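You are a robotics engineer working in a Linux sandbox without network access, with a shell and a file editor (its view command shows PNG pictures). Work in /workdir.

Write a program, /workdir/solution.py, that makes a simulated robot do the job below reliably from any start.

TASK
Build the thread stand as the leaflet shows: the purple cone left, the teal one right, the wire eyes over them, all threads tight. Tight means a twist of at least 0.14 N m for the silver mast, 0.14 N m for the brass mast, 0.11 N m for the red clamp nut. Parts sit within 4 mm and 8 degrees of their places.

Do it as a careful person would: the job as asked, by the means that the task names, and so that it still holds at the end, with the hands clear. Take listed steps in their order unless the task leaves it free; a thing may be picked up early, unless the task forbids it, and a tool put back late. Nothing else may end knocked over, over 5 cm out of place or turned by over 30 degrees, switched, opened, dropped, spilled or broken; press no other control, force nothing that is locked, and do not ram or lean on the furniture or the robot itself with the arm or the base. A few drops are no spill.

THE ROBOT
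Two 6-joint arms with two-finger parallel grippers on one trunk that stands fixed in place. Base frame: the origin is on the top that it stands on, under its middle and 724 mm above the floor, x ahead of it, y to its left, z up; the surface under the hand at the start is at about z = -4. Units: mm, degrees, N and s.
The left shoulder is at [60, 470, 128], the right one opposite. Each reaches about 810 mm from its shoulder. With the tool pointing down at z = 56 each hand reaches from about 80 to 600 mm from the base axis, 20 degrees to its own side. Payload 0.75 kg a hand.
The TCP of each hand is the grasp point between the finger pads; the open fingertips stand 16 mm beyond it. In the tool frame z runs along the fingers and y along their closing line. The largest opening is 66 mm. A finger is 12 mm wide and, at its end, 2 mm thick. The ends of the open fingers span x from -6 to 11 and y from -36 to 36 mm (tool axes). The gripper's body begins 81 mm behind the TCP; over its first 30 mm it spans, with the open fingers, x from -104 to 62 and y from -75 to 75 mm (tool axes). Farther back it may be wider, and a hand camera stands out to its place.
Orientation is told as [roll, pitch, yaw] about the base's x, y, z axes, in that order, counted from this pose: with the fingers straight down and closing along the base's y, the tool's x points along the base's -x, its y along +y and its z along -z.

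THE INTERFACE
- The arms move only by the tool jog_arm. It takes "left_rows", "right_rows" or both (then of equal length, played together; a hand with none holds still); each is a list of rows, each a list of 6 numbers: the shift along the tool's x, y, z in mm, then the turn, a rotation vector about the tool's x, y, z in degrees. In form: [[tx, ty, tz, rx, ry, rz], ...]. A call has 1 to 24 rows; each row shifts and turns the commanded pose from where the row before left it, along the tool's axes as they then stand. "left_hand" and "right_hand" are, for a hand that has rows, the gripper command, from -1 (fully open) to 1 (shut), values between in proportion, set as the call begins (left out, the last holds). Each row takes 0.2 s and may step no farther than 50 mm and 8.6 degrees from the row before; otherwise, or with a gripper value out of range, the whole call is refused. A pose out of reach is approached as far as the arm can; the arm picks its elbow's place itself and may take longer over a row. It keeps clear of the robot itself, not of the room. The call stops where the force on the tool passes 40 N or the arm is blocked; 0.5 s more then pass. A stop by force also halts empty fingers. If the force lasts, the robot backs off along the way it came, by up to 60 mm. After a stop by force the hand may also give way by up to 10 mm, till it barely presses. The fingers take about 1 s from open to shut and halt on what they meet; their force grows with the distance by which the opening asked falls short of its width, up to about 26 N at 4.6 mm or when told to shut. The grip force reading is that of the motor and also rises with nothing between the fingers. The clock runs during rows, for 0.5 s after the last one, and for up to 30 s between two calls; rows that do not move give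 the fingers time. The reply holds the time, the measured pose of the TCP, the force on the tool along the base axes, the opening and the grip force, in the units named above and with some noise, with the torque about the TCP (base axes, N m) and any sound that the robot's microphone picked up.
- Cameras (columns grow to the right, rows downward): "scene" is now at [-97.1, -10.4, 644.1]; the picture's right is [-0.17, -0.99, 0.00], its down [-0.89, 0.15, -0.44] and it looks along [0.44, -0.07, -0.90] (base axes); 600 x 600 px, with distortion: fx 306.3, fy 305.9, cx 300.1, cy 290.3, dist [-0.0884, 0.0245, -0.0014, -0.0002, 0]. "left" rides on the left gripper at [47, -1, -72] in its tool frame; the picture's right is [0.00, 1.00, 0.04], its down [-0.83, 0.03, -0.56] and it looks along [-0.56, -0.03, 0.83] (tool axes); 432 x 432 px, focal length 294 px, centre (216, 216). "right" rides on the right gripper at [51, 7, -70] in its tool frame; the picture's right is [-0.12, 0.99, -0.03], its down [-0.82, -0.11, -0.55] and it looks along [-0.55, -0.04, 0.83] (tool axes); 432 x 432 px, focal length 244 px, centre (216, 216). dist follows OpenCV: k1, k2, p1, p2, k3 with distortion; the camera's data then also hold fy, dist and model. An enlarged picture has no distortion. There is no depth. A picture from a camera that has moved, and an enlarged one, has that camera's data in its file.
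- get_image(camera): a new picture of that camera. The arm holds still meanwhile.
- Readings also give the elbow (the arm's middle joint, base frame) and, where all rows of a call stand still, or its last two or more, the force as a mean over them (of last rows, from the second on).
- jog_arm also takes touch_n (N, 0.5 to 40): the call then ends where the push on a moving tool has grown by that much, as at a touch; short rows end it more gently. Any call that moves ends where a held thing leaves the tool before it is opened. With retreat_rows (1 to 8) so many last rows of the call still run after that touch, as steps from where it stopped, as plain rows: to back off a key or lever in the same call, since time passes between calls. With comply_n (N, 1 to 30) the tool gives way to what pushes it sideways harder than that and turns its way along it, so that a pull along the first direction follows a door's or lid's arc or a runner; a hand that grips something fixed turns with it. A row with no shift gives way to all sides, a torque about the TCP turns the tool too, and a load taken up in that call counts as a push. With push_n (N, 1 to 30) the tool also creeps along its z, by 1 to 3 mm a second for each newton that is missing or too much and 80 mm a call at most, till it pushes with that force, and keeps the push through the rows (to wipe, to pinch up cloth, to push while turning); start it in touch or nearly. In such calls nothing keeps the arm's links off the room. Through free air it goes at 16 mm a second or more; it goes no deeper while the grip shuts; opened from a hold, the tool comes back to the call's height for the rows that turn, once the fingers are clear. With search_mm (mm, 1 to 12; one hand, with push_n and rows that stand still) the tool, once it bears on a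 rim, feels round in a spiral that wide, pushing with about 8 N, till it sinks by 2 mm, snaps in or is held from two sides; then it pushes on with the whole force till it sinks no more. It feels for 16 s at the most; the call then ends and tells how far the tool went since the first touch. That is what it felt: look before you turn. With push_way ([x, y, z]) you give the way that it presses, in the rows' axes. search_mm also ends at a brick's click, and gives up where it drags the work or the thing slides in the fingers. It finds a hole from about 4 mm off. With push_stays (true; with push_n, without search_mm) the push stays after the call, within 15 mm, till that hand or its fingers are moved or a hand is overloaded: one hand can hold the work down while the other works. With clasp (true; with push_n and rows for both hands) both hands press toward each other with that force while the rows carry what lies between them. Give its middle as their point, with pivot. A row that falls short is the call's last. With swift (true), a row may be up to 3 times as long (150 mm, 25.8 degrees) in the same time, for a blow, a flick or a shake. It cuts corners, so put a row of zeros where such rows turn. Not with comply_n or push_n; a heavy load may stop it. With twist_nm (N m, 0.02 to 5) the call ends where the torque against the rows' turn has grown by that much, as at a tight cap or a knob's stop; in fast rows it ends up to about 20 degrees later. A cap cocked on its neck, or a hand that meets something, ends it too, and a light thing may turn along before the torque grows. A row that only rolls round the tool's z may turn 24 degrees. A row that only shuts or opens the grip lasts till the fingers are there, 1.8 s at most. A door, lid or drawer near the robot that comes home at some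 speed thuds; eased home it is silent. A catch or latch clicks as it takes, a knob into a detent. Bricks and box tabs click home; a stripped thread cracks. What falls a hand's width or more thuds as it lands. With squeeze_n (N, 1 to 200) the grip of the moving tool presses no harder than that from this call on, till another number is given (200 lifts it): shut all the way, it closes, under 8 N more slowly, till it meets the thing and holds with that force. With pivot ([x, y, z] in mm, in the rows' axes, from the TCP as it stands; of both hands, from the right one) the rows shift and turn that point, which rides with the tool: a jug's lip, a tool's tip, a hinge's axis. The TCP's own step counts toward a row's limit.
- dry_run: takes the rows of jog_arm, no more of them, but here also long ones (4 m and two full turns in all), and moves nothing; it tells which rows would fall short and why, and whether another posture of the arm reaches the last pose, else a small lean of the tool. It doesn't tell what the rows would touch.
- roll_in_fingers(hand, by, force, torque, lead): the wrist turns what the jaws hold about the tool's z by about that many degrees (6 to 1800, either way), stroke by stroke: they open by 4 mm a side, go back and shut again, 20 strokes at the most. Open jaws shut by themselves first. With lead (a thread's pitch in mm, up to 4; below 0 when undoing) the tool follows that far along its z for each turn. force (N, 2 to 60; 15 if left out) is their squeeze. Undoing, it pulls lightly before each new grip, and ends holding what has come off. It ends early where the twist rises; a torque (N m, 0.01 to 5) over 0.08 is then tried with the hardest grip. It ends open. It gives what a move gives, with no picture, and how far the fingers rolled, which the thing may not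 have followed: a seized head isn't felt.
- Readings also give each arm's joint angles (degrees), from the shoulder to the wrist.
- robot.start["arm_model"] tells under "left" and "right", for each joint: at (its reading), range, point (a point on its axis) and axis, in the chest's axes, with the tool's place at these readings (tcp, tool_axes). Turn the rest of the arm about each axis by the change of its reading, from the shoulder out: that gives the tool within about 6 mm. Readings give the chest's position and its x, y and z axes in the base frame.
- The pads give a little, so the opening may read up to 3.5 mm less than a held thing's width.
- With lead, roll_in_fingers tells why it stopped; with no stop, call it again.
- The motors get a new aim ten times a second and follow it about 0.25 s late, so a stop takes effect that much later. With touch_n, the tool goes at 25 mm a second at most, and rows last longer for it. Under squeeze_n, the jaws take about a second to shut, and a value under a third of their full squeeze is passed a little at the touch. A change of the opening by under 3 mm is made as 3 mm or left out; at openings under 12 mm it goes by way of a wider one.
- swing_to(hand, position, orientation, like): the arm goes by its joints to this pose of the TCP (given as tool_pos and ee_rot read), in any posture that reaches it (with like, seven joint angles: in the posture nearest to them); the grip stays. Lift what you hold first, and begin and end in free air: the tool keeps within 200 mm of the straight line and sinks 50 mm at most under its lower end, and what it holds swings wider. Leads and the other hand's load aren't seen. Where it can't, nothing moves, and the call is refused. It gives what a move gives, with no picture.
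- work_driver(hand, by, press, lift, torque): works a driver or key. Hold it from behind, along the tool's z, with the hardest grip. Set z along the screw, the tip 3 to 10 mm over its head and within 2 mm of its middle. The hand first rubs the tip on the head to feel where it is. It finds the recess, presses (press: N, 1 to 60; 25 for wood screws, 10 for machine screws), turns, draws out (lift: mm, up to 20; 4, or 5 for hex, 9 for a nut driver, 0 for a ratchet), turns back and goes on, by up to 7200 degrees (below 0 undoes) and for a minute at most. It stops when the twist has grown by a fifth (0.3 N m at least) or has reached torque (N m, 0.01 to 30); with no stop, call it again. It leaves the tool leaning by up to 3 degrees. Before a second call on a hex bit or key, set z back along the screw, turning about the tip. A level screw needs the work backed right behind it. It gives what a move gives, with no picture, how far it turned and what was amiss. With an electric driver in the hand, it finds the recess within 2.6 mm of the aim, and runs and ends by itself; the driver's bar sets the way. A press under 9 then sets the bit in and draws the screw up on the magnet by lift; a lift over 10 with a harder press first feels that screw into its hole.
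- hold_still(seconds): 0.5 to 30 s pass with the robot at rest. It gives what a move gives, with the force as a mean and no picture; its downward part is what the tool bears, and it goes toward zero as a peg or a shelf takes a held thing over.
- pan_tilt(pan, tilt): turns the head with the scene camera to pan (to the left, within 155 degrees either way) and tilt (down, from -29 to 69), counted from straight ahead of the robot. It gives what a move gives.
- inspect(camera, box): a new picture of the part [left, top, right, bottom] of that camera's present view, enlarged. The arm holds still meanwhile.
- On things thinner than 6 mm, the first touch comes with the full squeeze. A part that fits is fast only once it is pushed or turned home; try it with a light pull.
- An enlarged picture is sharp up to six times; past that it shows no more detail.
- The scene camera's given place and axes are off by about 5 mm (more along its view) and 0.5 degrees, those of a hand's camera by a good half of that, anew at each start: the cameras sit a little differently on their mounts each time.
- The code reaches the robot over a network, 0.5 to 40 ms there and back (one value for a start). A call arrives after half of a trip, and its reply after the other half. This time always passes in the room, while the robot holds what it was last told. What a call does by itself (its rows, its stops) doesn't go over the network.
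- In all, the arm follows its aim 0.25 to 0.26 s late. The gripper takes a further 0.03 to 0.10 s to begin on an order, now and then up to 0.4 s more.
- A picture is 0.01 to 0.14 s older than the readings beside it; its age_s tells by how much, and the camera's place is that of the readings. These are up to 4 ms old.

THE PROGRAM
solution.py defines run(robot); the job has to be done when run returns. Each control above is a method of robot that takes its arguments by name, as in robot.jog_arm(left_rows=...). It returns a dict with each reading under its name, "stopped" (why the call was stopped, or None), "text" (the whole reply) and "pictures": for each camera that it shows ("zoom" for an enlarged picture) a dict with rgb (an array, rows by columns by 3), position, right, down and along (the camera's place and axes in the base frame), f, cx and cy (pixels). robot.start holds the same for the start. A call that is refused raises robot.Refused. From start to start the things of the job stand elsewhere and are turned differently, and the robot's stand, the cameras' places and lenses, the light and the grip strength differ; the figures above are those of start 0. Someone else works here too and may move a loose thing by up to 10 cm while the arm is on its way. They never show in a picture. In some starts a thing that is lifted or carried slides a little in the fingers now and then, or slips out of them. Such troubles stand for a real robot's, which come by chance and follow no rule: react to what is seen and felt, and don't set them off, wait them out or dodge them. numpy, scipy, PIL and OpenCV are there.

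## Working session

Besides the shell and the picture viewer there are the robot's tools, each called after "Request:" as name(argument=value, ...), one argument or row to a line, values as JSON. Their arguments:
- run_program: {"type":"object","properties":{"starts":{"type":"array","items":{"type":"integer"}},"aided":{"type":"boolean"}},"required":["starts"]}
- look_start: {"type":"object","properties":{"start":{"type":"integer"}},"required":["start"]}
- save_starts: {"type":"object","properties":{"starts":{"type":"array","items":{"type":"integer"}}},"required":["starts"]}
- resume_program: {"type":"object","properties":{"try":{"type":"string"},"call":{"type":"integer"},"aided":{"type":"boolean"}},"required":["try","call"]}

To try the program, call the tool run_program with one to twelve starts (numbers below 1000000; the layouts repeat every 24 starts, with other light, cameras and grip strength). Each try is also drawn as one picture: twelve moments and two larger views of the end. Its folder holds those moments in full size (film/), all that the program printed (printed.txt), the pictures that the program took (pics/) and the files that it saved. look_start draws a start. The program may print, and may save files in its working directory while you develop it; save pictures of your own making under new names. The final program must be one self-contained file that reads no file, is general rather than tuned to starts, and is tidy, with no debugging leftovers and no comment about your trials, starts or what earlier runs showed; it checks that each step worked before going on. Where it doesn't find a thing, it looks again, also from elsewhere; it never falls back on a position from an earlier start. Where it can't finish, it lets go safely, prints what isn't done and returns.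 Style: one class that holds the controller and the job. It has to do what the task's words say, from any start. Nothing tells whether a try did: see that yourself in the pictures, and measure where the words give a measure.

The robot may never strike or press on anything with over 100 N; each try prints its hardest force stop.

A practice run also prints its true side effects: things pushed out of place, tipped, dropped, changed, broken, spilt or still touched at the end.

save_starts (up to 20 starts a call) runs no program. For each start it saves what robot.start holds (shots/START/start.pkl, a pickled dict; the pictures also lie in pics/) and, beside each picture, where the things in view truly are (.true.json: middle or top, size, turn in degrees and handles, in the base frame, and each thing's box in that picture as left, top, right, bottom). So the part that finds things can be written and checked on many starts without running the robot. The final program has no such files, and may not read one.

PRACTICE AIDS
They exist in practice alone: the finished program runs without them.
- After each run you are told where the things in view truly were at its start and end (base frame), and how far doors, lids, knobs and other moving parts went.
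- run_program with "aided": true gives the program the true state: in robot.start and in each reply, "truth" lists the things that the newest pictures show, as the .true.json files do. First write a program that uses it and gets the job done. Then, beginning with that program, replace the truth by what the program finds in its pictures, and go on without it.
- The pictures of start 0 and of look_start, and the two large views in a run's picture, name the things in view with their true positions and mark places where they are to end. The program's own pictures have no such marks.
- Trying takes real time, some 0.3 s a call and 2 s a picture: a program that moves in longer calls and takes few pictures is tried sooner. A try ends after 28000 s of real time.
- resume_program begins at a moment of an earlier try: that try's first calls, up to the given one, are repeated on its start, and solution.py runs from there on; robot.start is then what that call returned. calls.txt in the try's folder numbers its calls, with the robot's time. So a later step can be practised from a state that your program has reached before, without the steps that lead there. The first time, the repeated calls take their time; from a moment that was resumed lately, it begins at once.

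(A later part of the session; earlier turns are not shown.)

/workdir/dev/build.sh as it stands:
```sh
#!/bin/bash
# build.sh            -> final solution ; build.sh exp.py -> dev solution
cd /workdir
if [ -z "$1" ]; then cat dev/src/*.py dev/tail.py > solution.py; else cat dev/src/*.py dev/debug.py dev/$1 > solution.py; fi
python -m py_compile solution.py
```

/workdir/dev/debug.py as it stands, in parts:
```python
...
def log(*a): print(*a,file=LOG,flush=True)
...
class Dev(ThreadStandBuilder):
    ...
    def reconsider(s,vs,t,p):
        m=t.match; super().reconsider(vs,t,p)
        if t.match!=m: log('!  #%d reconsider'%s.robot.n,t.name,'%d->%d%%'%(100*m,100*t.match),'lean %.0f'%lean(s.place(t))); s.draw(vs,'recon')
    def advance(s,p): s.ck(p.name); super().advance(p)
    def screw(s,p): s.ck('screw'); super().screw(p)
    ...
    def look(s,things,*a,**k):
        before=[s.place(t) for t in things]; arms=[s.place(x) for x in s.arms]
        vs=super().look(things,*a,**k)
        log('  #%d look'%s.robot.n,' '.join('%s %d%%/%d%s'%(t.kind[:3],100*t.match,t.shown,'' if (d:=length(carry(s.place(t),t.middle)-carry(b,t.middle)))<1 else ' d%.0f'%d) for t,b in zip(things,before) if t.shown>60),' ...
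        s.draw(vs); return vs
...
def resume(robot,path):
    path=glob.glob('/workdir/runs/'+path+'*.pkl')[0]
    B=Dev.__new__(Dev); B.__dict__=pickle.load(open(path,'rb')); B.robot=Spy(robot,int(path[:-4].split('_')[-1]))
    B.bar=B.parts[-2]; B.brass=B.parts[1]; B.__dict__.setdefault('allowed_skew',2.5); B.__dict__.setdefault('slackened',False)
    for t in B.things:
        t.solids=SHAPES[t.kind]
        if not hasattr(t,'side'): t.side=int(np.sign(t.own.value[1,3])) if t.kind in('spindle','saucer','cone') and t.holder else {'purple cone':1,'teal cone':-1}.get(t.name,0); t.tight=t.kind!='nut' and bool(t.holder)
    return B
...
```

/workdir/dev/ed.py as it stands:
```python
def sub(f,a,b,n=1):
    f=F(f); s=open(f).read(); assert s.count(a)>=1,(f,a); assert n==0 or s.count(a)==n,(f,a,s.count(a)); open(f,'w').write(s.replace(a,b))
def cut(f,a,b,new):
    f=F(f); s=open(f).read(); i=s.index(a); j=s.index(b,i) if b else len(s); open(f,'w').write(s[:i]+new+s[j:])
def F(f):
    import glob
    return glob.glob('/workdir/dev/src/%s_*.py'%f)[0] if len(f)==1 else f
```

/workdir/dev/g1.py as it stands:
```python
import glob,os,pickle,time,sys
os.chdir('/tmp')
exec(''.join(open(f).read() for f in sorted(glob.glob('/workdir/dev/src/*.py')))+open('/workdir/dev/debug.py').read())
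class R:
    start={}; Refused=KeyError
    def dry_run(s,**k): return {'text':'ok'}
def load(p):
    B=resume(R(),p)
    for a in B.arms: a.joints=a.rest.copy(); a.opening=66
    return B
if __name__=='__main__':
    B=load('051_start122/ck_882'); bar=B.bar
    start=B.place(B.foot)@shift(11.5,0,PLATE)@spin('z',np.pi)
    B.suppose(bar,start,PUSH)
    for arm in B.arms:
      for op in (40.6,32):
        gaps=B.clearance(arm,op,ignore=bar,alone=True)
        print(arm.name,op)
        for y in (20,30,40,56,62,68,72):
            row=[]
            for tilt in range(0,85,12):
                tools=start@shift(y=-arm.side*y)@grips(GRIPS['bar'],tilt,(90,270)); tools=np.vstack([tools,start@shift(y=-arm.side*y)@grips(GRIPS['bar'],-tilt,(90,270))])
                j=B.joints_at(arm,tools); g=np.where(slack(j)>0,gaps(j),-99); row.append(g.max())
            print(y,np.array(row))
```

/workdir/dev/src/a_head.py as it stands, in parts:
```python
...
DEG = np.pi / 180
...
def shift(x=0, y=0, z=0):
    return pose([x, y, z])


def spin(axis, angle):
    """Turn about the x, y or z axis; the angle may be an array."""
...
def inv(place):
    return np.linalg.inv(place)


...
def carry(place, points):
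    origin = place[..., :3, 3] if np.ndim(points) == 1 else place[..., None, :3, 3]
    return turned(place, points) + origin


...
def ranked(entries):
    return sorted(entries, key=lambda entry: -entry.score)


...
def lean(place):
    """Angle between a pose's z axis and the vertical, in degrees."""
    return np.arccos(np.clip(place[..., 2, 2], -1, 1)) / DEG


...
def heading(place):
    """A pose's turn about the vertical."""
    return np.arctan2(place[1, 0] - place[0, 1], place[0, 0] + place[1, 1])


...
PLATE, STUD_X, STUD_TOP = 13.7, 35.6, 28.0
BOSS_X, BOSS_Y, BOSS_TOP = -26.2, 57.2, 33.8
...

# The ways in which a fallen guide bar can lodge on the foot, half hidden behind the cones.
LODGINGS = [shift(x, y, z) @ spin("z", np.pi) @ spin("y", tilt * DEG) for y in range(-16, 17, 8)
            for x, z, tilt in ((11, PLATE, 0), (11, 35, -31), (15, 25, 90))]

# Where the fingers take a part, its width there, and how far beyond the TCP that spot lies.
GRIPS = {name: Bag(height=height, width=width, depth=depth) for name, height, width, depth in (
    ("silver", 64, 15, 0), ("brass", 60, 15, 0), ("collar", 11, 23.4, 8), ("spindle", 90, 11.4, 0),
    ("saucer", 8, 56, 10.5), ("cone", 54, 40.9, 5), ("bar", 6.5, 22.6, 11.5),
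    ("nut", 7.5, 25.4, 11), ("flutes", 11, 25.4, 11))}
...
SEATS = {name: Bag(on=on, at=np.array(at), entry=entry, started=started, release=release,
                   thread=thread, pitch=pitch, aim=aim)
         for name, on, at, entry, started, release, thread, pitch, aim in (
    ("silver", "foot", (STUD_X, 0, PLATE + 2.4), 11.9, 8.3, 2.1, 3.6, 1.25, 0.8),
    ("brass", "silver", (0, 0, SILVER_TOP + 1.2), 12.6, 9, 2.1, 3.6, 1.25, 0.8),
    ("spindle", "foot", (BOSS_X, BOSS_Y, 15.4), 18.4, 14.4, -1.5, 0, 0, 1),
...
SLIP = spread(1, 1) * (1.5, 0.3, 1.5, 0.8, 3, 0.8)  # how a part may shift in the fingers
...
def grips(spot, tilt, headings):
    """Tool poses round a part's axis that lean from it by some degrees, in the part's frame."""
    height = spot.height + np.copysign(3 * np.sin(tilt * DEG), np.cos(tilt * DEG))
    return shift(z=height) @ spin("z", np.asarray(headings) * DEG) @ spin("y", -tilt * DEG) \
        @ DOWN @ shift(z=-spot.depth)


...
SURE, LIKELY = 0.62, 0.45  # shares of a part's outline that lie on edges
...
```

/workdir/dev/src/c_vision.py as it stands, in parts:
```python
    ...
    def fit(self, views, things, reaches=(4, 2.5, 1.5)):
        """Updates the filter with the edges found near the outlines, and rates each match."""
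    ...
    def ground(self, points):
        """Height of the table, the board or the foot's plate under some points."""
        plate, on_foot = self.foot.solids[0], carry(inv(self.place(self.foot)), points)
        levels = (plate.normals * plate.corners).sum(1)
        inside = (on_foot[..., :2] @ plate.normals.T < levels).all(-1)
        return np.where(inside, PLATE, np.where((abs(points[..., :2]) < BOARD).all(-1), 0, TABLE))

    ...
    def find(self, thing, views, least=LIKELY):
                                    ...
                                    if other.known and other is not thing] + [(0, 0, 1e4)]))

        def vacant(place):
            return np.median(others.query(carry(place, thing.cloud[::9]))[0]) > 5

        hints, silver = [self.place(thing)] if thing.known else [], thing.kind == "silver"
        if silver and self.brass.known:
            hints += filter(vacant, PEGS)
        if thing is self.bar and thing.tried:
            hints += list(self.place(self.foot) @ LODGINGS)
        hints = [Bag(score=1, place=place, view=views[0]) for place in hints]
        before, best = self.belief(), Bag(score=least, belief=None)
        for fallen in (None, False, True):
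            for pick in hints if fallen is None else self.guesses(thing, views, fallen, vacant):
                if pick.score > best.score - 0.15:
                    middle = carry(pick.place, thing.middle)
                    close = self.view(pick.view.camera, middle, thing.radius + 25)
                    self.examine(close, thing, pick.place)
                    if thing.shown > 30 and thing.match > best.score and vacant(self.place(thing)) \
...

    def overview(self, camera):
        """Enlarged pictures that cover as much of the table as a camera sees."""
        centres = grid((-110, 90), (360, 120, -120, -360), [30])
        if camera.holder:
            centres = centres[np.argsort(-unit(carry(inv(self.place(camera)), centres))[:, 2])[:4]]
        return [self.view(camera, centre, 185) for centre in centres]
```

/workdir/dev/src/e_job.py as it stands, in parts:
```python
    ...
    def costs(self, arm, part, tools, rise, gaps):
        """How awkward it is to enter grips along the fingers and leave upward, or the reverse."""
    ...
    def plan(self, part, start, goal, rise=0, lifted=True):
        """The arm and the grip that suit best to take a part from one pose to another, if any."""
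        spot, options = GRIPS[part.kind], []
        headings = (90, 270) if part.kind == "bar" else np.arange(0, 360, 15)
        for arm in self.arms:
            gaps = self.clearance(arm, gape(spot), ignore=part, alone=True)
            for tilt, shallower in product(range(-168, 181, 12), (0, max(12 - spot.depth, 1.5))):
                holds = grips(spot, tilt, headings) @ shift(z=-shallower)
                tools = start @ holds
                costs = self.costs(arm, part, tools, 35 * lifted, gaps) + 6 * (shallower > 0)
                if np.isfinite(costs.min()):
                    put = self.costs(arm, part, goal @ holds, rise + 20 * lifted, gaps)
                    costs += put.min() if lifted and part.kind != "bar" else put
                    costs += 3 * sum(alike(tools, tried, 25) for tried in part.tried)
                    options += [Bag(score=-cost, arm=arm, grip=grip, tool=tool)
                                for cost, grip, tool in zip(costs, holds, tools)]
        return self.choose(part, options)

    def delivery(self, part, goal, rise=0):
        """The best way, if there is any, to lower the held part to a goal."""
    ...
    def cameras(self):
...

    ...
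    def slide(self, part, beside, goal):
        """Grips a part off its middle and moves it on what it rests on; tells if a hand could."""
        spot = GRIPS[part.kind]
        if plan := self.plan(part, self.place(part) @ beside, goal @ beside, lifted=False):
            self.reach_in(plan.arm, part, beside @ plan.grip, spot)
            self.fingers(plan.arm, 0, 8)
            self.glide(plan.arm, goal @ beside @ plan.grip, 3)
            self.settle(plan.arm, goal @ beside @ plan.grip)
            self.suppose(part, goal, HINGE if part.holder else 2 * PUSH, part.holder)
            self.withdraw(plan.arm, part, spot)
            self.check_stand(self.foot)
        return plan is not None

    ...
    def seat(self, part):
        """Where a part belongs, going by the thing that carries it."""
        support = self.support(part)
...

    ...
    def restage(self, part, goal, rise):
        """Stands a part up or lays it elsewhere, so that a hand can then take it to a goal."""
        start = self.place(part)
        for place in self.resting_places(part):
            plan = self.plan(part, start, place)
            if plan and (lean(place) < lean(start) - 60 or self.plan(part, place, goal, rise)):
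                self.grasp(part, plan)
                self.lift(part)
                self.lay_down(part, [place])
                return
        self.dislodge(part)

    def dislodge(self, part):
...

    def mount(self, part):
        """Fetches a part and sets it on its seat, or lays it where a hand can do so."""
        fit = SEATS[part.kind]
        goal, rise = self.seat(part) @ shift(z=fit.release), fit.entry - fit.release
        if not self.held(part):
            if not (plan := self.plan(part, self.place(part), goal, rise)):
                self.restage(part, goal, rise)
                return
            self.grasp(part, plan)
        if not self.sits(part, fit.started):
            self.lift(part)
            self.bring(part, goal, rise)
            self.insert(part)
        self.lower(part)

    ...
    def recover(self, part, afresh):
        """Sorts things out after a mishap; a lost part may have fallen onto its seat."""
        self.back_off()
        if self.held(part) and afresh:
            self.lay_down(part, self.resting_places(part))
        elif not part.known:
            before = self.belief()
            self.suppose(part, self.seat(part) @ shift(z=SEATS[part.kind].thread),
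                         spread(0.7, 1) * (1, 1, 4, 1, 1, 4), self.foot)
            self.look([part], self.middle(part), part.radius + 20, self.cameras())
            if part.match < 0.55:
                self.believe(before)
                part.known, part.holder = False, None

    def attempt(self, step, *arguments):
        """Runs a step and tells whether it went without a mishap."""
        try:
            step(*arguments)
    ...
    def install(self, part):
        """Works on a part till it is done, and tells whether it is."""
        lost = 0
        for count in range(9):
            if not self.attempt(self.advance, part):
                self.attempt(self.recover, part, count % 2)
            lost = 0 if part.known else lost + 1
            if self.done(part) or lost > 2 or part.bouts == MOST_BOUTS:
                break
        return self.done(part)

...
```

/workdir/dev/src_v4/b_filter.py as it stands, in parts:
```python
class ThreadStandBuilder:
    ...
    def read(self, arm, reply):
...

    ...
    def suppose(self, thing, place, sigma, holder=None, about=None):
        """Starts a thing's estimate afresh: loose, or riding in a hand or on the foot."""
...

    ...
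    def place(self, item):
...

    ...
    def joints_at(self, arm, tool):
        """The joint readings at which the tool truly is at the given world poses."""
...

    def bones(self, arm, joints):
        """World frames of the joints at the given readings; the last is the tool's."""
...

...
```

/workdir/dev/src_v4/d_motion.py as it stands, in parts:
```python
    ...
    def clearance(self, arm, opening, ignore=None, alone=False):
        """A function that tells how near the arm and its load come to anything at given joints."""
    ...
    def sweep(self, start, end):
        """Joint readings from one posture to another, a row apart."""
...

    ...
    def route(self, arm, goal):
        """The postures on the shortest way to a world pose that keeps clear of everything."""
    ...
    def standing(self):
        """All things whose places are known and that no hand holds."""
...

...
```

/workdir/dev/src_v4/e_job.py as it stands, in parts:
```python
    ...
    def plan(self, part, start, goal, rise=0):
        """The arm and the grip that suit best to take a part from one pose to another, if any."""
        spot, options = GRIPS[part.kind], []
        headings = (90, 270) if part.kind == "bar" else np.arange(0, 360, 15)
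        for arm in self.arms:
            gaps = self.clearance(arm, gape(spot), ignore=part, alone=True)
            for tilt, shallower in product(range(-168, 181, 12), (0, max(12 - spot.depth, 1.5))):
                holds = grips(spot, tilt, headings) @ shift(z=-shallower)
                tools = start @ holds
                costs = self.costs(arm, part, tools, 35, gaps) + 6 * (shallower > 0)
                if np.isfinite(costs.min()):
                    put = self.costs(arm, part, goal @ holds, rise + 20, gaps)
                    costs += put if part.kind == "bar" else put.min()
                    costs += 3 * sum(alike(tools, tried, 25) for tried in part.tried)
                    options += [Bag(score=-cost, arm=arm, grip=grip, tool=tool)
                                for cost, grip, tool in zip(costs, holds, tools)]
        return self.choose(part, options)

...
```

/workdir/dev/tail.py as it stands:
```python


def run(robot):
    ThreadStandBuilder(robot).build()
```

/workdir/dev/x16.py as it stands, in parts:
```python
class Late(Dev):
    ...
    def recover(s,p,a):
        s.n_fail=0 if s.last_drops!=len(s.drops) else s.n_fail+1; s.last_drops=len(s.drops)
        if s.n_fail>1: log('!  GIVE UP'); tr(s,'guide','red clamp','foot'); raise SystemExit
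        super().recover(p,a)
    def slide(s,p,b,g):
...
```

Request:
resume_program(
  try="051_start122",
  call=882,
  aided=true,
)

```text
start 122: the program ran to its end; ended at 1151 s after 254 calls; force stops 0; side effects: none; picture: runs/062_start122/film.png
truly, at the start (base frame, mm): thread guide bar middle [141.0, -95.0, 15.0], turned 102.0 degrees; wooden spindle middle [75.0, 82.0, 71.0], turned 73.0 degrees; cone saucer middle [187.0, 259.0, 15.0], turned -147.0 degrees; purple serger cone middle [195.0, 72.0, 62.0], turned 121.0 degrees; wooden spindle middle [185.0, -268.0, 71.0], turned 128.0 degrees; cone saucer middle [202.0, -330.0, 16.0], turned 50.0 degrees; teal serger cone middle [377.0, -313.0, 62.0], turned -160.0 degrees; silver mast middle [294.0, 89.0, 70.0], turned 43.0 degrees; brass mast middle [344.0, -186.0, 71.0], turned 105.0 degrees; red clamp nut middle [313.0, -358.0, 18.0], turned 90.0 degrees; thread stand foot middle [274.0, -61.0, 27.0], turned -76.0 degrees; thread stand parts board middle [228.0, -73.0, 13.0], turned -76.0 degrees; leaflet middle [555.0, -347.0, 130.0], turned -75.0 degrees; iron heat dial middle [712.0, 54.0, 231.0], turned to 0.0 degrees (shut 0.0, open 270.0); iron middle [709.0, 67.0, 228.0], turned -76.0 degrees; orange t-shirt middle [411.0, -714.0, 23.0], its own corners (two of the hem, then the upper outer ends) [[430.0, -717.0, -2.0], [383.0, -669.0, -2.0], [353.0, -639.0, 2.0], [493.0, -768.0, -2.0]], the middle of its top edge [383.0, -603.0, -1.0], 24% lying open
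truly, at the end (base frame, mm): thread guide bar middle [126.0, 116.0, 15.0], turned 105.0 degrees; cone saucer middle [234.0, -10.0, 52.0], turned 166.0 degrees; purple serger cone middle [234.0, -11.0, 101.0], turned 121.0 degrees; cone saucer middle [262.0, -126.0, 52.0], turned 49.0 degrees; teal serger cone middle [261.0, -126.0, 101.0], turned -83.0 degrees; silver mast middle [310.0, -54.0, 85.0], turned -54.0 degrees; brass mast middle [310.0, -54.0, 194.0], turned 23.0 degrees; thread stand foot middle [274.0, -62.0, 27.0], turned -76.0 degrees; thread stand parts board middle [229.0, -73.0, 13.0], turned -76.0 degrees
truly, parts that move: iron heat dial turns from 0 (shut) to 270 (open) degrees: 0 at the start, 0 to 0 on the way, 0 at the end
Mishap: the guide bar has left the fingers.
Mishap: the guide bar has left the fingers.
Mishap: the guide bar is not where it was.
```

```bash
cd /workdir; grep -vE "look|settle" runs/062_start122/log.txt | cut -c1-210
```

```text
== guide bar #882 t=914 cpu=0
+ plan guide bar right tilt 12 cost 9.0
    guide bar at [-195.9    7.5 -177. ] tilt [-0.6 -0.6] yaw 176.3 in hand [-1.8  0.2 19.3] [12.2 -0.3] F [ 0.8 -0.4 -4.2]
!  #914 jog_arm: stopped in row 12 (right hand): the held thing left the tool; the commanded pose is now the measured one
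!! #914 the guide bar has left the fingers ['mount', 'bring', 'travel', 'follow']
== guide bar #919 t=958 cpu=6
!  #951 find guide bar scene True 66% [108.  77.  13.] lean 12 
+ plan guide bar left tilt 36 cost 7.3
    guide bar at [  53.9   75.3 -177.1] tilt [12.1 -0.2] yaw -4.6 in hand [ 3.3 -0.2 18.7] [-33.4   0.2] F [-0.3  1.  -2.6]
!  #979 jog_arm: stopped in row 5 (left hand): the held thing left the tool; the commanded pose is now the measured one
!! #979 the guide bar has left the fingers ['mount', 'bring', 'travel', 'follow']
== guide bar #984 t=1008 cpu=18
!  #1018 find guide bar scene False 37% [ -0. -28.  14.] lean 144 
!  #1040 find guide bar left False 44% [ -0. -28.  14.] lean 144 
!  #1060 find guide bar right True 78% [173.  77.  -1.] lean 10 
+ plan guide bar right tilt 24 cost 24.5
+ plan guide bar left tilt 12 cost 11.9
+ plan guide bar right tilt 24 cost 9.8
    guide bar at [  66.2   82.8 -178.6] tilt [10.5 -0.7] yaw 172.6 in hand [-0.4 -0.  19. ] [-11.6  -0.3] F [ 0.1  0.1 -2.7]

+ #1104 STAND guide bar at [ -34.5  227.2 -212.8] tilt [-0.3 -0.2] yaw -0.7 foot [45.2 -1.  -0.5] 81%
== guide bar #1104 t=1113 cpu=77
+ plan guide bar right tilt 24 cost 12.6
!  #1117 weak guide bar 2%
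!  #1135 find guide bar right False 55% [ 15. 224.   6.] lean 1 was [ 15. 224.   6.]
!! #1135 the guide bar is not where it was ['mount', 'grasp', 'reach_in']
!  GIVE UP
   TRUE [('thread gu', [126.0, 116.0, 15.0], 105.0, 180), ('thread st', [274.0, -62.0, 27.0], -76.0, 0)]
```

```bash
cd /workdir; sed -n 1,14p runs/062_start122/log.txt | cut -c1-220; grep -E "^(90[5-9]|91[0-9]|97[0-9]|98[0-4]) " runs/062_start122/calls.txt | tr '\n' ';'; cat > dev/g5.py <<'E'
exec(open('/workdir/dev/g1.py').read().split("if __name__")[0])
for c in ('919','984'):
    B=resume(R(),'062_start122/ck_'+c)
    for a in B.arms: T=B.place(a); print(c,a.name,T[:3,3],T[:3,2],T[:3,1],a.joints/DEG,'seat',B.seat(B.bar)[:3,3])
B=load('051_start122/ck_882'); bar=B.bar; fit=SEATS['bar']; goal=B.seat(bar)
P=B.plan(bar,B.place(bar),goal,fit.entry); a=P.arm
a.joints=B.joints_at(a,shift(z=35)@P.tool); a.opening=21; B.suppose(bar,B.place(a)@inv(P.grip),SLIP,a)
w=B.delivery(bar,goal,fit.entry); g=B.clearance(a,21); j=a.joints
for q in B.route(a,shift(z=fit.entry+15)@w.tool):
    path=B.sweep(j,q); j=q
    for piece in np.array_split(path,1+len(path)//23):
        print('piece')
        for i,p in enumerate(piece):
            T=inv(goal)@B.bones(a,p)[-1]@bar.own.value; print(i+1,T[:3,3],round(heading(T)/DEG),round(lean(T)),'gap %.0f'%g(p),p/DEG)
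E
python dev/g5.py
```

```text
== guide bar #882 t=914 cpu=0
+ plan guide bar right tilt 12 cost 9.0
  #894 look boa 93%/340 bar 91%/499 | arms 0.1 0.8
  #910 look bar 83%/508 boa 75%/288 foo 86%/103 sau 60%/139 con 89%/228 | arms 1.0 0.6
    guide bar at [-195.9    7.5 -177. ] tilt [-0.6 -0.6] yaw 176.3 in hand [-1.8  0.2 19.3] [12.2 -0.3] F [ 0.8 -0.4 -4.2]
!  #914 jog_arm: stopped in row 12 (right hand): the held thing left the tool; the commanded pose is now the measured one
!! #914 the guide bar has left the fingers ['mount', 'bring', 'travel', 'follow']
  #919 look bar 12%/1104 d7 | arms 0.4 1.3
== guide bar #919 t=958 cpu=6
!  #951 find guide bar scene True 66% [108.  77.  13.] lean 12 
+ plan guide bar left tilt 36 cost 7.3
  #958 look boa 75%/406 foo 79%/356 sil 81%/166 bra 91%/150 sau 84%/200 con 36%/296 bar 73%/640 d2 | arms 0.9 0.0
  #977 look bar 62%/715 boa 71%/218 foo 81%/246 sil 76%/293 bra 85%/290 sau 76%/117 sau 76%/284 con 37%/487 con 88%/293 | arms 0.7 0.7
    guide bar at [  53.9   75.3 -177.1] tilt [12.1 -0.2] yaw -4.6 in hand [ 3.3 -0.2 18.7] [-33.4   0.2] F [-0.3  1.  -2.6]
905 938.5 s jog_arm;906 940.0 s jog_arm;907 942.0 s jog_arm;908 942.0 s inspect;909 942.0 s inspect;910 942.0 s inspect;911 942.6 s dry_run;912 947.6 s jog_arm;913 951.1 s jog_arm;914 954.3 s jog_arm;915 955.6 s jog_arm;916 957.7 s jog_arm;917 957.8 s inspect;918 957.8 s inspect;919 957.8 s inspect;970 994.4 s jog_arm;971 995.3 s jog_arm;972 996.2 s jog_arm;973 997.8 s jog_arm;974 999.7 s jog_arm;975 999.7 s inspect;976 999.8 s inspect;977 999.8 s inspect;978 1000.6 s dry_run;979 1003.6 s jog_arm;980 1005.2 s jog_arm;981 1007.5 s jog_arm;982 1007.5 s inspect;983 1007.5 s inspect;984 1007.6 s inspect;919 left [111.5 436.3 235.3] [-0.  -0.5 -0.8] [ 1.  -0.1  0. ] [ 10.8 -27.4 113.2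 -30.5  95.3  90.3] seat [ 80.3  -1.3 213. ]
919 right [ 33.   23.3 357.7] [ 0.1  0.3 -0.9] [0.9 0.3 0.2] [ 62.4  38.8   8.7   8.6 114.5 125.6] seat [ 80.3  -1.3 213. ]
984 left [164.5 159.2 199.7] [ 0.1 -0.7 -0.7] [1.  0.1 0. ] [-41.2   6.7  97.6 -30.4  40.6  48.8] seat [ 80.6  -1.4 213. ]
984 right [ -72.3 -305.5  232.9] [ 0.2  0.5 -0.8] [-0.9  0.4 -0. ] [-11.2 -27.2 112.6  30.4  95.3 -90.3] seat [ 80.6  -1.4 213. ]
piece
1 [-187.7   19.7 -160.7] 176 4 gap 37 [ 84.4  27.7  85.3  -4.9  74.2 -14.5]
2 [-181.2   32.4 -141.7] 175 8 gap 37 [ 84.1  26.2  83.2  -4.7  73.9 -14.4]
3 [-174.9   44.  -121.6] 175 12 gap 38 [ 83.7  24.7  81.   -4.4  73.5 -14.2]
4 [-169.    54.5 -100.2] 174 16 gap 43 [ 83.3  23.2  78.9  -4.1  73.2 -14.1]
5 [-163.3   63.7  -77.8] 174 20 gap 53 [ 83.   21.7  76.8  -3.9  72.8 -13.9]
6 [-158.1   71.6  -54.4] 173 24 gap 54 [ 82.6  20.3  74.7  -3.6  72.4 -13.8]
7 [-153.3   78.2  -30.1] 173 28 gap 58 [ 82.2  18.8  72.5  -3.3  72.1 -13.6]
piece
1 [-148.2   78.9  -26.7] 166 28 gap 62 [81.5 19.3 71.1 -2.9 73.  -8.1]
2 [-143.    79.4  -23.2] 160 28 gap 66 [80.7 19.9 69.7 -2.5 73.8 -2.6]
3 [-137.9   79.8  -19.8] 153 28 gap 70 [80.  20.4 68.3 -2.1 74.7  2.8]
4 [-132.7   80.   -16.4] 146 28 gap 71 [79.3 21.  66.8 -1.7 75.6  8.3]
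5 [-127.6   80.1  -13.1] 140 28 gap 73 [78.5 21.5 65.4 -1.3 76.5 13.8]
6 [-122.5   80.1   -9.7] 134 28 gap 74 [77.8 22.1 64.  -0.9 77.4 19.3]
7 [-117.4   79.9   -6.4] 127 27 gap 64 [77.  22.6 62.6 -0.5 78.3 24.8]
8 [-112.3   79.6   -3.1] 121 27 gap 56 [76.3 23.2 61.2 -0.1 79.2 30.3]
9 [-107.2   79.1    0.2] 114 27 gap 48 [75.6 23.8 59.7  0.3 80.  35.8]
10 [-102.2   78.5    3.4] 108 26 gap 42 [74.8 24.3 58.3  0.8 80.9 41.3]
11 [-97.2  77.8   6.6] 102 25 gap 38 [74.1 24.9 56.9  1.2 81.8 46.8]
12 [-92.3  77.    9.8] 95 24 gap 34 [73.3 25.4 55.5  1.6 82.7 52.2]
13 [-87.4  76.   12.9] 89 24 gap 30 [72.6 26.  54.   2.  83.6 57.7]
14 [-82.5  74.9  16.1] 83 23 gap 29 [71.9 26.5 52.6  2.4 84.5 63.2]
piece
1 [-77.7  73.6  19.2] 77 22 gap 30 [71.1 27.1 51.2  2.8 85.4 68.7]
2 [-72.9  72.3  22.2] 70 21 gap 34 [70.4 27.6 49.8  3.2 86.2 74.2]
3 [-68.2  70.8  25.3] 64 20 gap 31 [69.6 28.2 48.3  3.6 87.1 79.7]
4 [-63.6  69.2  28.3] 58 18 gap 25 [68.9 28.7 46.9  4.  88.  85.2]
5 [-59.   67.4  31.2] 52 17 gap 21 [68.2 29.3 45.5  4.4 88.9 90.7]
6 [-54.4  65.6  34.2] 46 16 gap 19 [67.4 29.8 44.1  4.8 89.8 96.2]
7 [-49.9  63.6  37.1] 40 15 gap 19 [ 66.7  30.4  42.6   5.2  90.7 101.6]
8 [-45.5  61.5  40. ] 34 14 gap 21 [ 65.9  30.9  41.2   5.6  91.6 107.1]
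9 [-41.2  59.3  42.8] 28 12 gap 23 [ 65.2  31.5  39.8   6.1  92.5 112.6]
10 [-36.9  57.   45.6] 22 11 gap 25 [ 64.5  32.   38.4   6.5  93.3 118.1]
11 [-32.6  54.6  48.4] 17 10 gap 27 [ 63.7  32.6  37.    6.9  94.2 123.6]
12 [-28.5  52.1  51.1] 11 9 gap 28 [ 63.   33.2  35.5   7.3  95.1 129.1]
13 [-24.4  49.5  53.8] 5 8 gap 31 [ 62.2  33.7  34.1   7.7  96.  134.6]
piece
1 [-15.4  33.2  48.3] 3 5 gap 27 [ 60.1  34.2  34.    7.8  98.3 134.5]
2 [-7.3 16.7 43.1] 2 3 gap 23 [ 58.   34.7  33.8   7.9 100.5 134.4]
3 [ 0.  -0.  38.4] 0 0 gap 18 [ 55.8  35.2  33.7   8.  102.8 134.3]
```

```bash
cd /workdir; python - <<'E'
import glob,re,numpy as np,collections
D=collections.defaultdict(list);Fz=collections.defaultdict(list);Z=collections.defaultdict(list)
for f in sorted(glob.glob('runs/0[2-6]*/log.txt')):
    if '029_' in f: continue
    seq=[]
    for l in open(f):
        if l.startswith('+ plan'): seq=[]
        m=re.match(r'\s+(.*?) at \[.*in hand \[(.*?)\] \[(.*?)\] F \[(.*?)\]',l)
        if m:
            seq.append(np.array(m[2].split(),float))
            if len(seq)==1: Fz[m[1]].append(float(m[4].split()[2])); Z[m[1]].append(seq[0][2])
            if len(seq)==2: D[m[1]].append(seq[1][2]-seq[0][2])
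for k in D: print(k,'Fz %.1f'%np.median(Fz[k]),'creep',np.percentile(D[k],[5,25,50,75,90,97]).round(1))
print(np.sort(D['guide bar']).round(1)); print(np.sort(Z['guide bar']))
E
grep -B6 "left the fingers" runs/024_start39/log.txt runs/028_start67/log.txt runs/043_start120/log.txt runs/045_start133/log.txt runs/024_start30/log.txt runs/028_start48/log.txt -h| grep -v "look" | cut -c1-200
```

```text
silver mast Fz -3.5 creep [-0.1  0.1  0.2  0.3  0.4  0.5]
brass mast Fz -3.9 creep [-0.4  0.1  0.3  0.5  0.7  1.1]
spindle Fz -2.7 creep [-0.1  0.3  0.6  0.8  1.   1.3]
saucer Fz -3.0 creep [0.  0.4 0.7 1.1 1.4 1.6]
purple cone Fz -3.4 creep [0.1 0.5 0.7 0.9 1.1 1.2]
teal cone Fz -3.4 creep [0.  0.2 0.7 1.  1.1 3.5]
guide bar Fz -3.2 creep [-0.2  0.1  0.2  0.5  3.5  5.3]
clamp nut Fz -2.8 creep [-0.3 -0.1  0.3  0.6  0.9  1.2]
[-0.3 -0.2 -0.2 -0.2 -0.1  0.   0.   0.   0.   0.1  0.1  0.1  0.1  0.1
  0.1  0.1  0.2  0.2  0.2  0.2  0.2  0.2  0.2  0.3  0.3  0.3  0.3  0.4
  0.4  0.4  0.4  0.4  0.5  0.5  0.6  0.7  0.8  1.3  4.   5.1  5.2  5.3
  5.8]
[16.7 17.2 17.3 17.4 17.5 17.7 17.9 17.9 18.  18.  18.  18.1 18.2 18.2
 18.2 18.3 18.3 18.3 18.3 18.3 18.3 18.4 18.4 18.5 18.6 18.7 18.7 18.7
 18.7 18.8 18.8 18.9 18.9 18.9 18.9 18.9 18.9 18.9 18.9 19.  19.  19.1
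 19.1 19.1 19.1 19.1 19.1 19.2 19.3 19.3 19.3 19.3 19.4 19.4 19.4 19.7
 19.7 19.8 19.8 19.8 19.9 20.2 20.5 20.9 20.9 21.5]
+ #759 STAND guide bar at [ -39.6  226.  -213.3] tilt [ 0.  -0.2] yaw 0.1 foot [45.7 -0.  -0.2] 87%
== guide bar #759 t=824 cpu=113
+ plan guide bar left tilt 36 cost 15.2
!  #780 jog_arm: stopped in row 7 (left hand): the held thing left the tool; the commanded pose is now the measured one
!! #780 the guide bar has left the fingers ['mount', 'lift', 'glide', 'follow']
--
== guide bar #821 t=881 cpu=104
+ plan guide bar right tilt 12 cost 11.8
    guide bar at [-180.3    6.6 -178.2] tilt [-0.1  0.2] yaw -179.1 in hand [-1.7  0.  18.8] [12.  0.] F [ 0.3  1.  -3.5]
!  #847 jog_arm: heard: thud / stopped in row 8 (right hand): the held thing left the tool; the commanded pose is now the measured one
!! #847 the guide bar has left the fingers ['mount', 'bring', 'travel', 'follow']
--
    guide bar at [ 3.5 -3.9 34.5] tilt [ 0.  -1.3] yaw -0.2 in hand [-1.7 -0.  24.2] [10.3 -0.5] F [-4.4 -6.  -5.8]
  settle [10.   7.2  3.3  2.6  2.5  2.7  1.4  1.2  1.2]
    guide bar at [ 0.1  0.4 27. ] tilt [ 0.  -0.2] yaw 0.2 in hand [-1.7 -0.  24.3] [10.3 -0.4] F [2.8 3.7 2.4]
!  #966 jog_arm: stopped in row 4 (right hand): the held thing left the tool; the commanded pose is now the measured one
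!! #966 the guide bar has left the fingers ['mount', 'insert', 'glide', 'follow']
--
== teal cone #752 t=826 cpu=109
+ plan teal cone right tilt 0 cost 1.5
    teal cone at [ -68.3 -182.4   -4.5] tilt [0.1 0. ] in hand [ 0.8  0.1 73.6] [-0.2 -0.2] F [ 0.2  0.5 -3.2]
!  #778 jog_arm: stopped in row 5 (right hand): the held thing left the tool; the commanded pose is now the measured one
!! #778 the teal cone has left the fingers ['mount', 'bring', 'travel', 'follow']
--
!  #934 track clamp nut 53->61% [-6.4 -0.  -0.3  1.6 30.9  5.8]
!  #948 weak clamp nut 50%
    clamp nut at [  64.1  130.7 -187.1] tilt [ 19.5 -38.8] in hand [ 1.9 -0.4 14.8] [-52.3  -0.1] F [-0.6 -0.4 -2. ]
!  #952 jog_arm: heard: thud / stopped in row 8 (left hand): the held thing left the tool; the commanded pose is now the measured one
!! #952 the clamp nut has left the fingers ['mount', 'lay_down', 'bring', 'travel', 'follow']
--
== purple cone #797 t=786 cpu=91
+ plan purple cone left tilt 0 cost 1.4
    purple cone at [ 43.7 267.6  -3.3] tilt [-0.2 -1.5] in hand [-0.2  1.5 72.7] [-0.2 -1.4] F [ 0.3  1.1 -3.1]
!  #830 jog_arm: stopped in row 4 (left hand): the held thing left the tool; the commanded pose is now the measured one
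!! #830 the purple cone has left the fingers ['mount', 'bring', 'travel', 'follow']grep: runs/045_start133/log.txt: No such file or directory
```

```bash
cd /workdir; python - <<'E'
exec(open('dev/ed.py').read())
sub('c','''        if thing is self.bar and thing.tried:
            hints += list(self.place(self.foot) @ LODGINGS)
''','')
sub('a','''# The ways in which a fallen guide bar can lodge on the foot, half hidden behind the cones.
LODGINGS = [shift(x, y, z) @ spin("z", np.pi) @ spin("y", tilt * DEG) for y in range(-16, 17, 8)
            for x, z, tilt in ((11, PLATE, 0), (11, 35, -31), (15, 25, 90))]
''','''# How a fallen guide bar can lodge on the stand: behind the cones (flat, wedged, on edge) or on top.
LODGINGS = [shift(x, y, z) @ spin("z", yaw * DEG) @ spin("y", tilt * DEG)
            for x, z, yaw, tilt in ((11, PLATE, 180, 0), (11, 35, 180, -31), (15, 25, 180, 90),
                                    (BOSS_X, 139, 0, 0)) for y in range(-16, 17, 8)]
''')
sub('c','''    def overview(self, camera):''','''    def find_lodged(self, bar):
        """Seeks the guide bar with all cameras where it can lodge on the stand."""
        centre = carry(self.place(self.foot), (0, 0, 60))
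        views = self.look(self.standing(), centre, 130, self.cameras())
        bar.match = least = (LIKELY + SURE) / 2
        self.reconsider(views, bar, self.place(self.foot) @ LODGINGS)
        bar.known = bar.match > least

    def overview(self, camera):''')
sub('e','''                part.known, part.holder = False, None

    def attempt''','''                part.known, part.holder = False, None
                if part is self.bar:
                    self.find_lodged(part)

    def attempt''')
sub('e','for count in range(9):','for count in range(12):')
sub('dev/x16.py','if s.n_fail>1:','if s.n_fail>3:')
sub('dev/debug.py',"    def advance(s,p):","    def find_lodged(s,b): super().find_lodged(b); log('!  #%d lodged'%s.robot.n,b.known,'%d%%'%(100*b.match))\n    def advance(s,p):")
E
echo "[('bar',(-27,2,0)),('nut',(-20,0,0)),('nut',(-35,-25,0)),('nut',(-6,0,0))]" > dev/drops.txt; dev/build.sh x16.py
```

```text
(no output)
```

Request:
resume_program(
  try="051_start122",
  call=882,
  aided=true,
)

```text
start 122: the program ran to its end; ended at 1398 s after 373 calls; force stops 0; side effects: none; picture: runs/063_start122/film.png
truly, at the start (base frame, mm): thread guide bar middle [141.0, -95.0, 15.0], turned 102.0 degrees; wooden spindle middle [75.0, 82.0, 71.0], turned 73.0 degrees; cone saucer middle [187.0, 259.0, 15.0], turned -147.0 degrees; purple serger cone middle [195.0, 72.0, 62.0], turned 121.0 degrees; wooden spindle middle [185.0, -268.0, 71.0], turned 128.0 degrees; cone saucer middle [202.0, -330.0, 16.0], turned 50.0 degrees; teal serger cone middle [377.0, -313.0, 62.0], turned -160.0 degrees; silver mast middle [294.0, 89.0, 70.0], turned 43.0 degrees; brass mast middle [344.0, -186.0, 71.0], turned 105.0 degrees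; red clamp nut middle [313.0, -358.0, 18.0], turned 90.0 degrees; thread stand foot middle [274.0, -61.0, 27.0], turned -76.0 degrees; thread stand parts board middle [228.0, -73.0, 13.0], turned -76.0 degrees; leaflet middle [555.0, -347.0, 130.0], turned -75.0 degrees; iron heat dial middle [712.0, 54.0, 231.0], turned to 0.0 degrees (shut 0.0, open 270.0); iron middle [709.0, 67.0, 228.0], turned -76.0 degrees; orange t-shirt middle [411.0, -714.0, 23.0], its own corners (two of the hem, then the upper outer ends) [[430.0, -717.0, -2.0], [383.0, -669.0, -2.0], [353.0, -639.0, 2.0], [493.0, -768.0, -2.0]], the middle of its top edge [383.0, -603.0, -1.0], 24% lying open
truly, at the end (base frame, mm): thread guide bar middle [278.0, -55.0, 237.0], turned -72.0 degrees; wooden spindle middle [227.0, -7.0, 87.0], turned 88.0 degrees; cone saucer middle [227.0, -8.0, 52.0], turned 169.0 degrees; purple serger cone middle [227.0, -8.0, 101.0], turned 120.0 degrees; wooden spindle middle [261.0, -121.0, 87.0], turned 174.0 degrees; cone saucer middle [260.0, -121.0, 52.0], turned 52.0 degrees; teal serger cone middle [260.0, -120.0, 101.0], turned -79.0 degrees; silver mast middle [305.0, -45.0, 85.0], turned -51.0 degrees; brass mast middle [305.0, -45.0, 194.0], turned 26.0 degrees; red clamp nut middle [283.0, -95.0, 34.0], turned -170.0 degrees; leaflet middle [555.0, -347.0, 130.0], turned -75.0 degrees; thread stand parts board middle [228.0, -73.0, 13.0], turned -76.0 degrees; thread stand foot middle [270.0, -56.0, 27.0], turned -73.0 degrees; orange t-shirt middle [411.0, -714.0, 23.0], its own corners (two of the hem, then the upper outer ends) [[430.0, -717.0, -2.0], [383.0, -669.0, -2.0], [353.0, -639.0, 2.0], [493.0, -768.0, -2.0]], the middle of its top edge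 [383.0, -603.0, -1.0], 24% lying open
truly, parts that move: iron heat dial turns from 0 (shut) to 270 (open) degrees: 0 at the start, 0 to 0 on the way, 0 at the end
Mishap: the guide bar has left the fingers.
Mishap: the clamp nut is not where it was.
Mishap: the clamp nut has left the fingers.
Mishap: no hand can take the clamp nut to its seat.
Mishap: no hand can take the clamp nut to its seat.
Mishap: no hand can take the clamp nut to its seat.
Mishap: no hand can take the clamp nut to its seat.
```

```bash
cd /workdir; grep -vE "look|settle" runs/063_start122/log.txt | cut -c1-210
```

```text
== guide bar #882 t=914 cpu=0
+ plan guide bar right tilt 12 cost 9.0
    guide bar at [-196.1    6.4 -176.7] tilt [-0.5 -0.2] yaw 176.6 in hand [-1.4  0.2 18.9] [12.2 -0.1] F [-1.1 -0.1 -3.8]
!  #916 DROP guide bar [-24.7   2.8  41.6]
!  #917 jog_arm: heard: thud
   TRUE [('thread gu', [285.0, -52.0, 65.0], -78.0, 90), ('red clamp', [313.0, -357.0, 18.0], 90.0, 0), ('thread st', [274.0, -62.0, 27.0], -76.0, 0)]
!! #924 the guide bar has left the fingers ['mount', 'glide', 'follow']
!  #932 reconsider guide bar 53->82% lean 90
!  #932 lodged True 82%
== guide bar #932 t=965 cpu=9
+ plan guide bar left tilt 36 cost 23.8
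+ #966 FOOT [45.2 -1.1 -0.5]
   TRUE [('thread gu', [222.0, 97.0, 24.0], -91.0, 7), ('red clamp', [313.0, -357.0, 18.0], 90.0, 0), ('thread st', [274.0, -62.0, 27.0], -76.0, 0)]
!  #967 slide [  6. -72.   6.] [  36.9  147.3   26.9 -120.7   12.   121.6] True [  37.2  140.4   26.9 -121.4   10.9  122.2]
== guide bar #967 t=1016 cpu=16
!  #982 find guide bar scene True 71% [ 31. 160.  20.] lean 2 was [ 78. 140.  54.]
+ plan guide bar left tilt 36 cost 9.0
    guide bar at [ -17.   150.5 -165.2] tilt [1.2 7.4] yaw -16.6 in hand [ 3.8 -0.  19.7] [-31.9  -0.9] F [-0.7  0.8 -2.6]
    guide bar at [ 5.8  2.8 40.3] tilt [ 0.1 -0.1] yaw 0.9 in hand [ 4.6 -0.1 18.9] [-32.2  -0.6] F [-3.   6.8 -4.1]
    guide bar at [ 0.7  0.4 25.8] tilt [-0.2 -0.1] yaw 0.1 in hand [ 4.7 -0.  18.8] [-32.2  -0.8] F [-0.9 -0.2 -2.6]
    guide bar at [ 0.5  0.5 25.6] tilt [-0.  -0.2] yaw 0.3 in hand [ 4.7 -0.  18.8] [-32.2  -0.8] F [-1.9  4.4 -3.2]
    guide bar at [ 0.5 -0.  26.7] tilt [-0.1  0.1] yaw 0.2 in hand [ 4.7 -0.  18.8] [-32.1  -0.9] F [ 3.6 -6.2  2.7]
    guide bar at [-0.3 -2.4 23.1] tilt [0.  1.2] yaw 0.2 in hand [ 4.6  0.  18.9] [-32.1  -1. ] F [ 1.7 -4.9  2. ]
+ #1045 STAND brass mast at [ 0.  -0.  -0.3] tilt [-0.1 -0. ] foot [45.2 -1.  -0.4] 83%
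    guide bar at [-1.3  0.3 24.6] tilt [ 0.4 -0.1] yaw 0.1 in hand [ 4.7  0.  18.9] [-32.1  -1. ] F [-2.2  3.9 -4. ]
    guide bar at [-1.   0.4 26.3] tilt [ 0.3 -0. ] yaw 0.1 in hand [ 4.7 -0.  18.8] [-32.1  -1. ] F [ 1.  -1.9  0.5]
    guide bar at [-0.5  0.9 24.3] tilt [ 0.3 -0.2] yaw 0.2 in hand [ 4.7 -0.  18.8] [-32.1  -1. ] F [-2.3  6.4 -3.6]
    guide bar at [-0.3  0.2 26.8] tilt [0.2 0.1] yaw 0.2 in hand [ 4.7 -0.  18.8] [-32.1  -1. ] F [ 0.5 -0.7  0.9]
    guide bar at [-0.  -0.2 13.9] tilt [ 0.4 -0.3] yaw 0.5 in hand [ 4.7 -0.  18.7] [-32.2  -0.9] F [ 4.4 -7.8  2.6]

+ #1113 STAND guide bar at [-0.5 -0.5  0.3] tilt [-0.4 -0. ] yaw 0.4 foot [45.1 -1.  -0.4] 86%
== clamp nut #1113 t=1135 cpu=40
+ plan clamp nut right tilt 12 cost 6.7
!  #1125 weak clamp nut 0%
!  #1126 find clamp nut right False 0% [  13. -285.    9.] lean 0 was [  13. -285.    9.]
!! #1126 the clamp nut is not where it was ['mount', 'grasp', 'reach_in']
== clamp nut #1131 t=1156 cpu=43
!  #1145 find clamp nut scene True 80% [ -52. -257.    9.] lean 0 
+ plan clamp nut right tilt 12 cost 6.6
    clamp nut at [-131.5 -256.3 -191. ] tilt [-0.1 -0.3] in hand [ 1.6 -0.1 19.7] [-12.    0.2] F [-0.1 -0.9 -2.4]
!  #1166 DROP clamp nut [-25.7   1.   31.1]
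!  #1167 jog_arm: heard: thud
   TRUE [('thread gu', [282.0, -62.0, 237.0], -74.0, 0), ('red clamp', [288.0, -94.0, 34.0], -166.0, 0), ('thread st', [274.0, -62.0, 27.0], -76.0, 0)]
!! #1174 the clamp nut has left the fingers ['mount', 'glide', 'follow']
== clamp nut #1179 t=1197 cpu=48
!  #1194 find clamp nut scene True 75% [ 52. -34.  23.] lean 1 
!! #1194 no hand can take the clamp nut to its seat ['mount', 'restage', 'dislodge']
== clamp nut #1194 t=1203 cpu=105
!! #1197 no hand can take the clamp nut to its seat ['mount', 'restage', 'dislodge']
== clamp nut #1197 t=1203 cpu=156
!! #1200 no hand can take the clamp nut to its seat ['mount', 'restage', 'dislodge']
== clamp nut #1200 t=1203 cpu=209
+ plan clamp nut left tilt 60 cost 102.6
+ #1236 FOOT [42.7  5.7  2.6]
   TRUE [('thread gu', [278.0, -55.0, 237.0], -72.0, 0), ('red clamp', [283.0, -95.0, 34.0], -170.0, 0), ('thread st', [270.0, -56.0, 27.0], -73.0, 0)]
!  #1237 slide [0. 0. 0.] [  4.  -26.4  14.   -1.5   0.   -1.9] True [  4.6 -33.4  14.   -1.5   0.   -1.9]
== clamp nut #1237 t=1357 cpu=264
!  #1254 find clamp nut scene True 76% [ 47. -34.  23.] lean 1 was [ 49. -27.  23.]
!! #1254 no hand can take the clamp nut to its seat ['mount', 'restage', 'dislodge']
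!  GIVE UP
   TRUE [('thread gu', [278.0, -55.0, 237.0], -72.0, 0), ('red clamp', [283.0, -95.0, 34.0], -170.0, 0), ('thread st', [270.0, -56.0, 27.0], -73.0, 0)]
```

```bash
cd /workdir; cat > dev/g6.py <<'E'
exec(open('/workdir/dev/g1.py').read().split("if __name__")[0])
B=load('063_start122/ck_1179'); nut=B.parts[-1]; F=B.place(B.foot); spot=GRIPS['nut']
holds=np.vstack([grips(spot,t,np.arange(0,360,15))@shift(z=-s) for t in range(0,61,12) for s in (0,1.5)])
holds2=np.vstack([grips(spot,t,np.arange(0,360,15))@shift(z=-s) for t in range(-60,61,12) for s in (0,1.5)])
holds3=np.vstack([grips(spot,t,np.arange(0,360,15))@shift(z=-s) for t in range(-60,61,12) for s in (0,4)])
G={op:[B.clearance(a,op,ignore=nut,alone=True) for a in B.arms] for op in (43.4,33)}
for x in range(60,-65,-10):
    row=''
    for y in range(0,-95,-8):
        if min(np.hypot(x-35.6,y)-24.5,np.hypot(x+26.2,y+57.2)-26)<0: row+=' # '; continue
        S=F@shift(x,y,0); S[2,3]=B.ground(S[:3,3])
        ok=lambda op,r,H: any(np.isfinite(B.costs(a,nut,S@H,r,g).min()) for a,g in zip(B.arms[::-1],G[op][::-1]))
        row+=' . ' if ok(43.4,35,holds2) else ' n ' if ok(33,35,holds3) else ' d ' if ok(33,0,holds3) else ' X '
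    print('%4d'%x,row,flush=True)
E
python dev/g6.py
```

```text
  60  #  .  .  .  .  X  n  n  .  .  .  . 
  50  #  #  #  .  .  .  X  n  n  .  .  . 
  40  #  #  #  #  .  .  .  .  X  n  n  . 
  30  #  #  #  .  .  .  .  .  .  .  n  . 
  20  #  #  #  n  n  .  .  .  .  .  .  . 
  10  X  .  .  .  n  n  .  .  .  .  .  . 
   0  .  X  d  d  X  X  X  .  .  .  .  . 
 -10  n  X  X  X  X  #  #  #  #  #  .  . 
 -20  .  n  n  n  #  #  #  #  #  #  #  . 
 -30  .  .  .  .  #  #  #  #  #  #  #  . 
 -40  .  .  .  .  .  #  #  #  #  #  .  . 
 -50  .  .  .  .  .  .  #  #  #  .  .  . 
 -60  .  .  .  .  .  .  .  .  .  .  .  . 
```

```bash
cd /workdir; python - <<'E'
exec(open('dev/ed.py').read())
sub('e','''costs += put.min() if lifted and part.kind != "bar" else put''','''costs += put if part.kind == "bar" else put.min()''')
cut('e','''        self.dislodge(part)
''','    def mount(self','''        if part is not self.bar or not self.dislodge(part):
            raise RuntimeError(f"no hand can take the {part.name} to its seat")

    def dislodge(self, bar):
        """Tips the guide bar off its edge or drags it free by one end; tells if a hand could."""
        start = self.place(bar)
        level = shift(z=6) @ spin("y", np.arctan2(start[2, 0], start[2, 2])) @ shift(z=-6)
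        if abs(lean(start) - 90) < 30 and self.ground(start[:3, 3]) < PLATE:
            tipped = start @ spin("y", -np.copysign(45 * DEG, start[0, 2]))
            if self.slide(bar, level, shift(z=10) @ tipped):
                return True
        drags = ranked(drag for y in (72, -72) for drag in self.drags(bar, shift(y=y) @ level))
        return any(self.slide(bar, drag.beside, drag.goal) for drag in drags)

''')
sub('e','''"""Grips a part off its middle and moves it on what it rests on; tells if a hand could."""''','''"""Moves a part on what it rests on, by a spot beside its grip; tells if a hand could."""''')
E
echo "[('bar',(-28,2,0)),('bar',(-9,0,0)),('bar',(-28,3,0))]" > dev/drops.txt; dev/build.sh x16.py
```

```text
(no output)
```

Request:
resume_program(
  try="051_start122",
  call=882,
  aided=true,
)

```text
start 122: the program ran to its end; ended at 1578 s after 523 calls; force stops 0; side effects: none; picture: runs/064_start122/film.png
truly, at the start (base frame, mm): thread guide bar middle [141.0, -95.0, 15.0], turned 102.0 degrees; wooden spindle middle [75.0, 82.0, 71.0], turned 73.0 degrees; cone saucer middle [187.0, 259.0, 15.0], turned -147.0 degrees; purple serger cone middle [195.0, 72.0, 62.0], turned 121.0 degrees; wooden spindle middle [185.0, -268.0, 71.0], turned 128.0 degrees; cone saucer middle [202.0, -330.0, 16.0], turned 50.0 degrees; teal serger cone middle [377.0, -313.0, 62.0], turned -160.0 degrees; silver mast middle [294.0, 89.0, 70.0], turned 43.0 degrees; brass mast middle [344.0, -186.0, 71.0], turned 105.0 degrees; red clamp nut middle [313.0, -358.0, 18.0], turned 90.0 degrees; thread stand foot middle [274.0, -61.0, 27.0], turned -76.0 degrees; thread stand parts board middle [228.0, -73.0, 13.0], turned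 -76.0 degrees; leaflet middle [555.0, -347.0, 130.0], turned -75.0 degrees; iron heat dial middle [712.0, 54.0, 231.0], turned to 0.0 degrees (shut 0.0, open 270.0); iron middle [709.0, 67.0, 228.0], turned -76.0 degrees; orange t-shirt middle [411.0, -714.0, 23.0], its own corners (two of the hem, then the upper outer ends) [[430.0, -717.0, -2.0], [383.0, -669.0, -2.0], [353.0, -639.0, 2.0], [493.0, -768.0, -2.0]], the middle of its top edge [383.0, -603.0, -1.0], 24% lying open
truly, at the end (base frame, mm): thread guide bar middle [282.0, -61.0, 237.0], turned 105.0 degrees; cone saucer middle [234.0, -11.0, 52.0], turned 167.0 degrees; purple serger cone middle [233.0, -11.0, 101.0], turned 117.0 degrees; cone saucer middle [262.0, -127.0, 52.0], turned 53.0 degrees; teal serger cone middle [261.0, -126.0, 101.0], turned -83.0 degrees; silver mast middle [310.0, -54.0, 85.0], turned -55.0 degrees; brass mast middle [310.0, -54.0, 194.0], turned 22.0 degrees; red clamp nut middle [310.0, -54.0, 253.0], turned 44.0 degrees; leaflet middle [555.0, -347.0, 130.0], turned -75.0 degrees; thread stand foot middle [274.0, -62.0, 27.0], turned -76.0 degrees; thread stand parts board middle [229.0, -73.0, 13.0], turned -76.0 degrees; orange t-shirt middle [411.0, -714.0, 23.0], its own corners (two of the hem, then the upper outer ends) [[430.0, -717.0, -2.0], [383.0, -669.0, -2.0], [353.0, -639.0, 2.0], [493.0, -768.0, -2.0]], the middle of its top edge [383.0, -603.0, -1.0], 24% lying open
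truly, parts that move: iron heat dial turns from 0 (shut) to 270 (open) degrees: 0 at the start, 0 to 0 on the way, 0 at the end
Mishap: the guide bar has left the fingers.
Mishap: the guide bar is not where it was.
Mishap: the guide bar has left the fingers.
```

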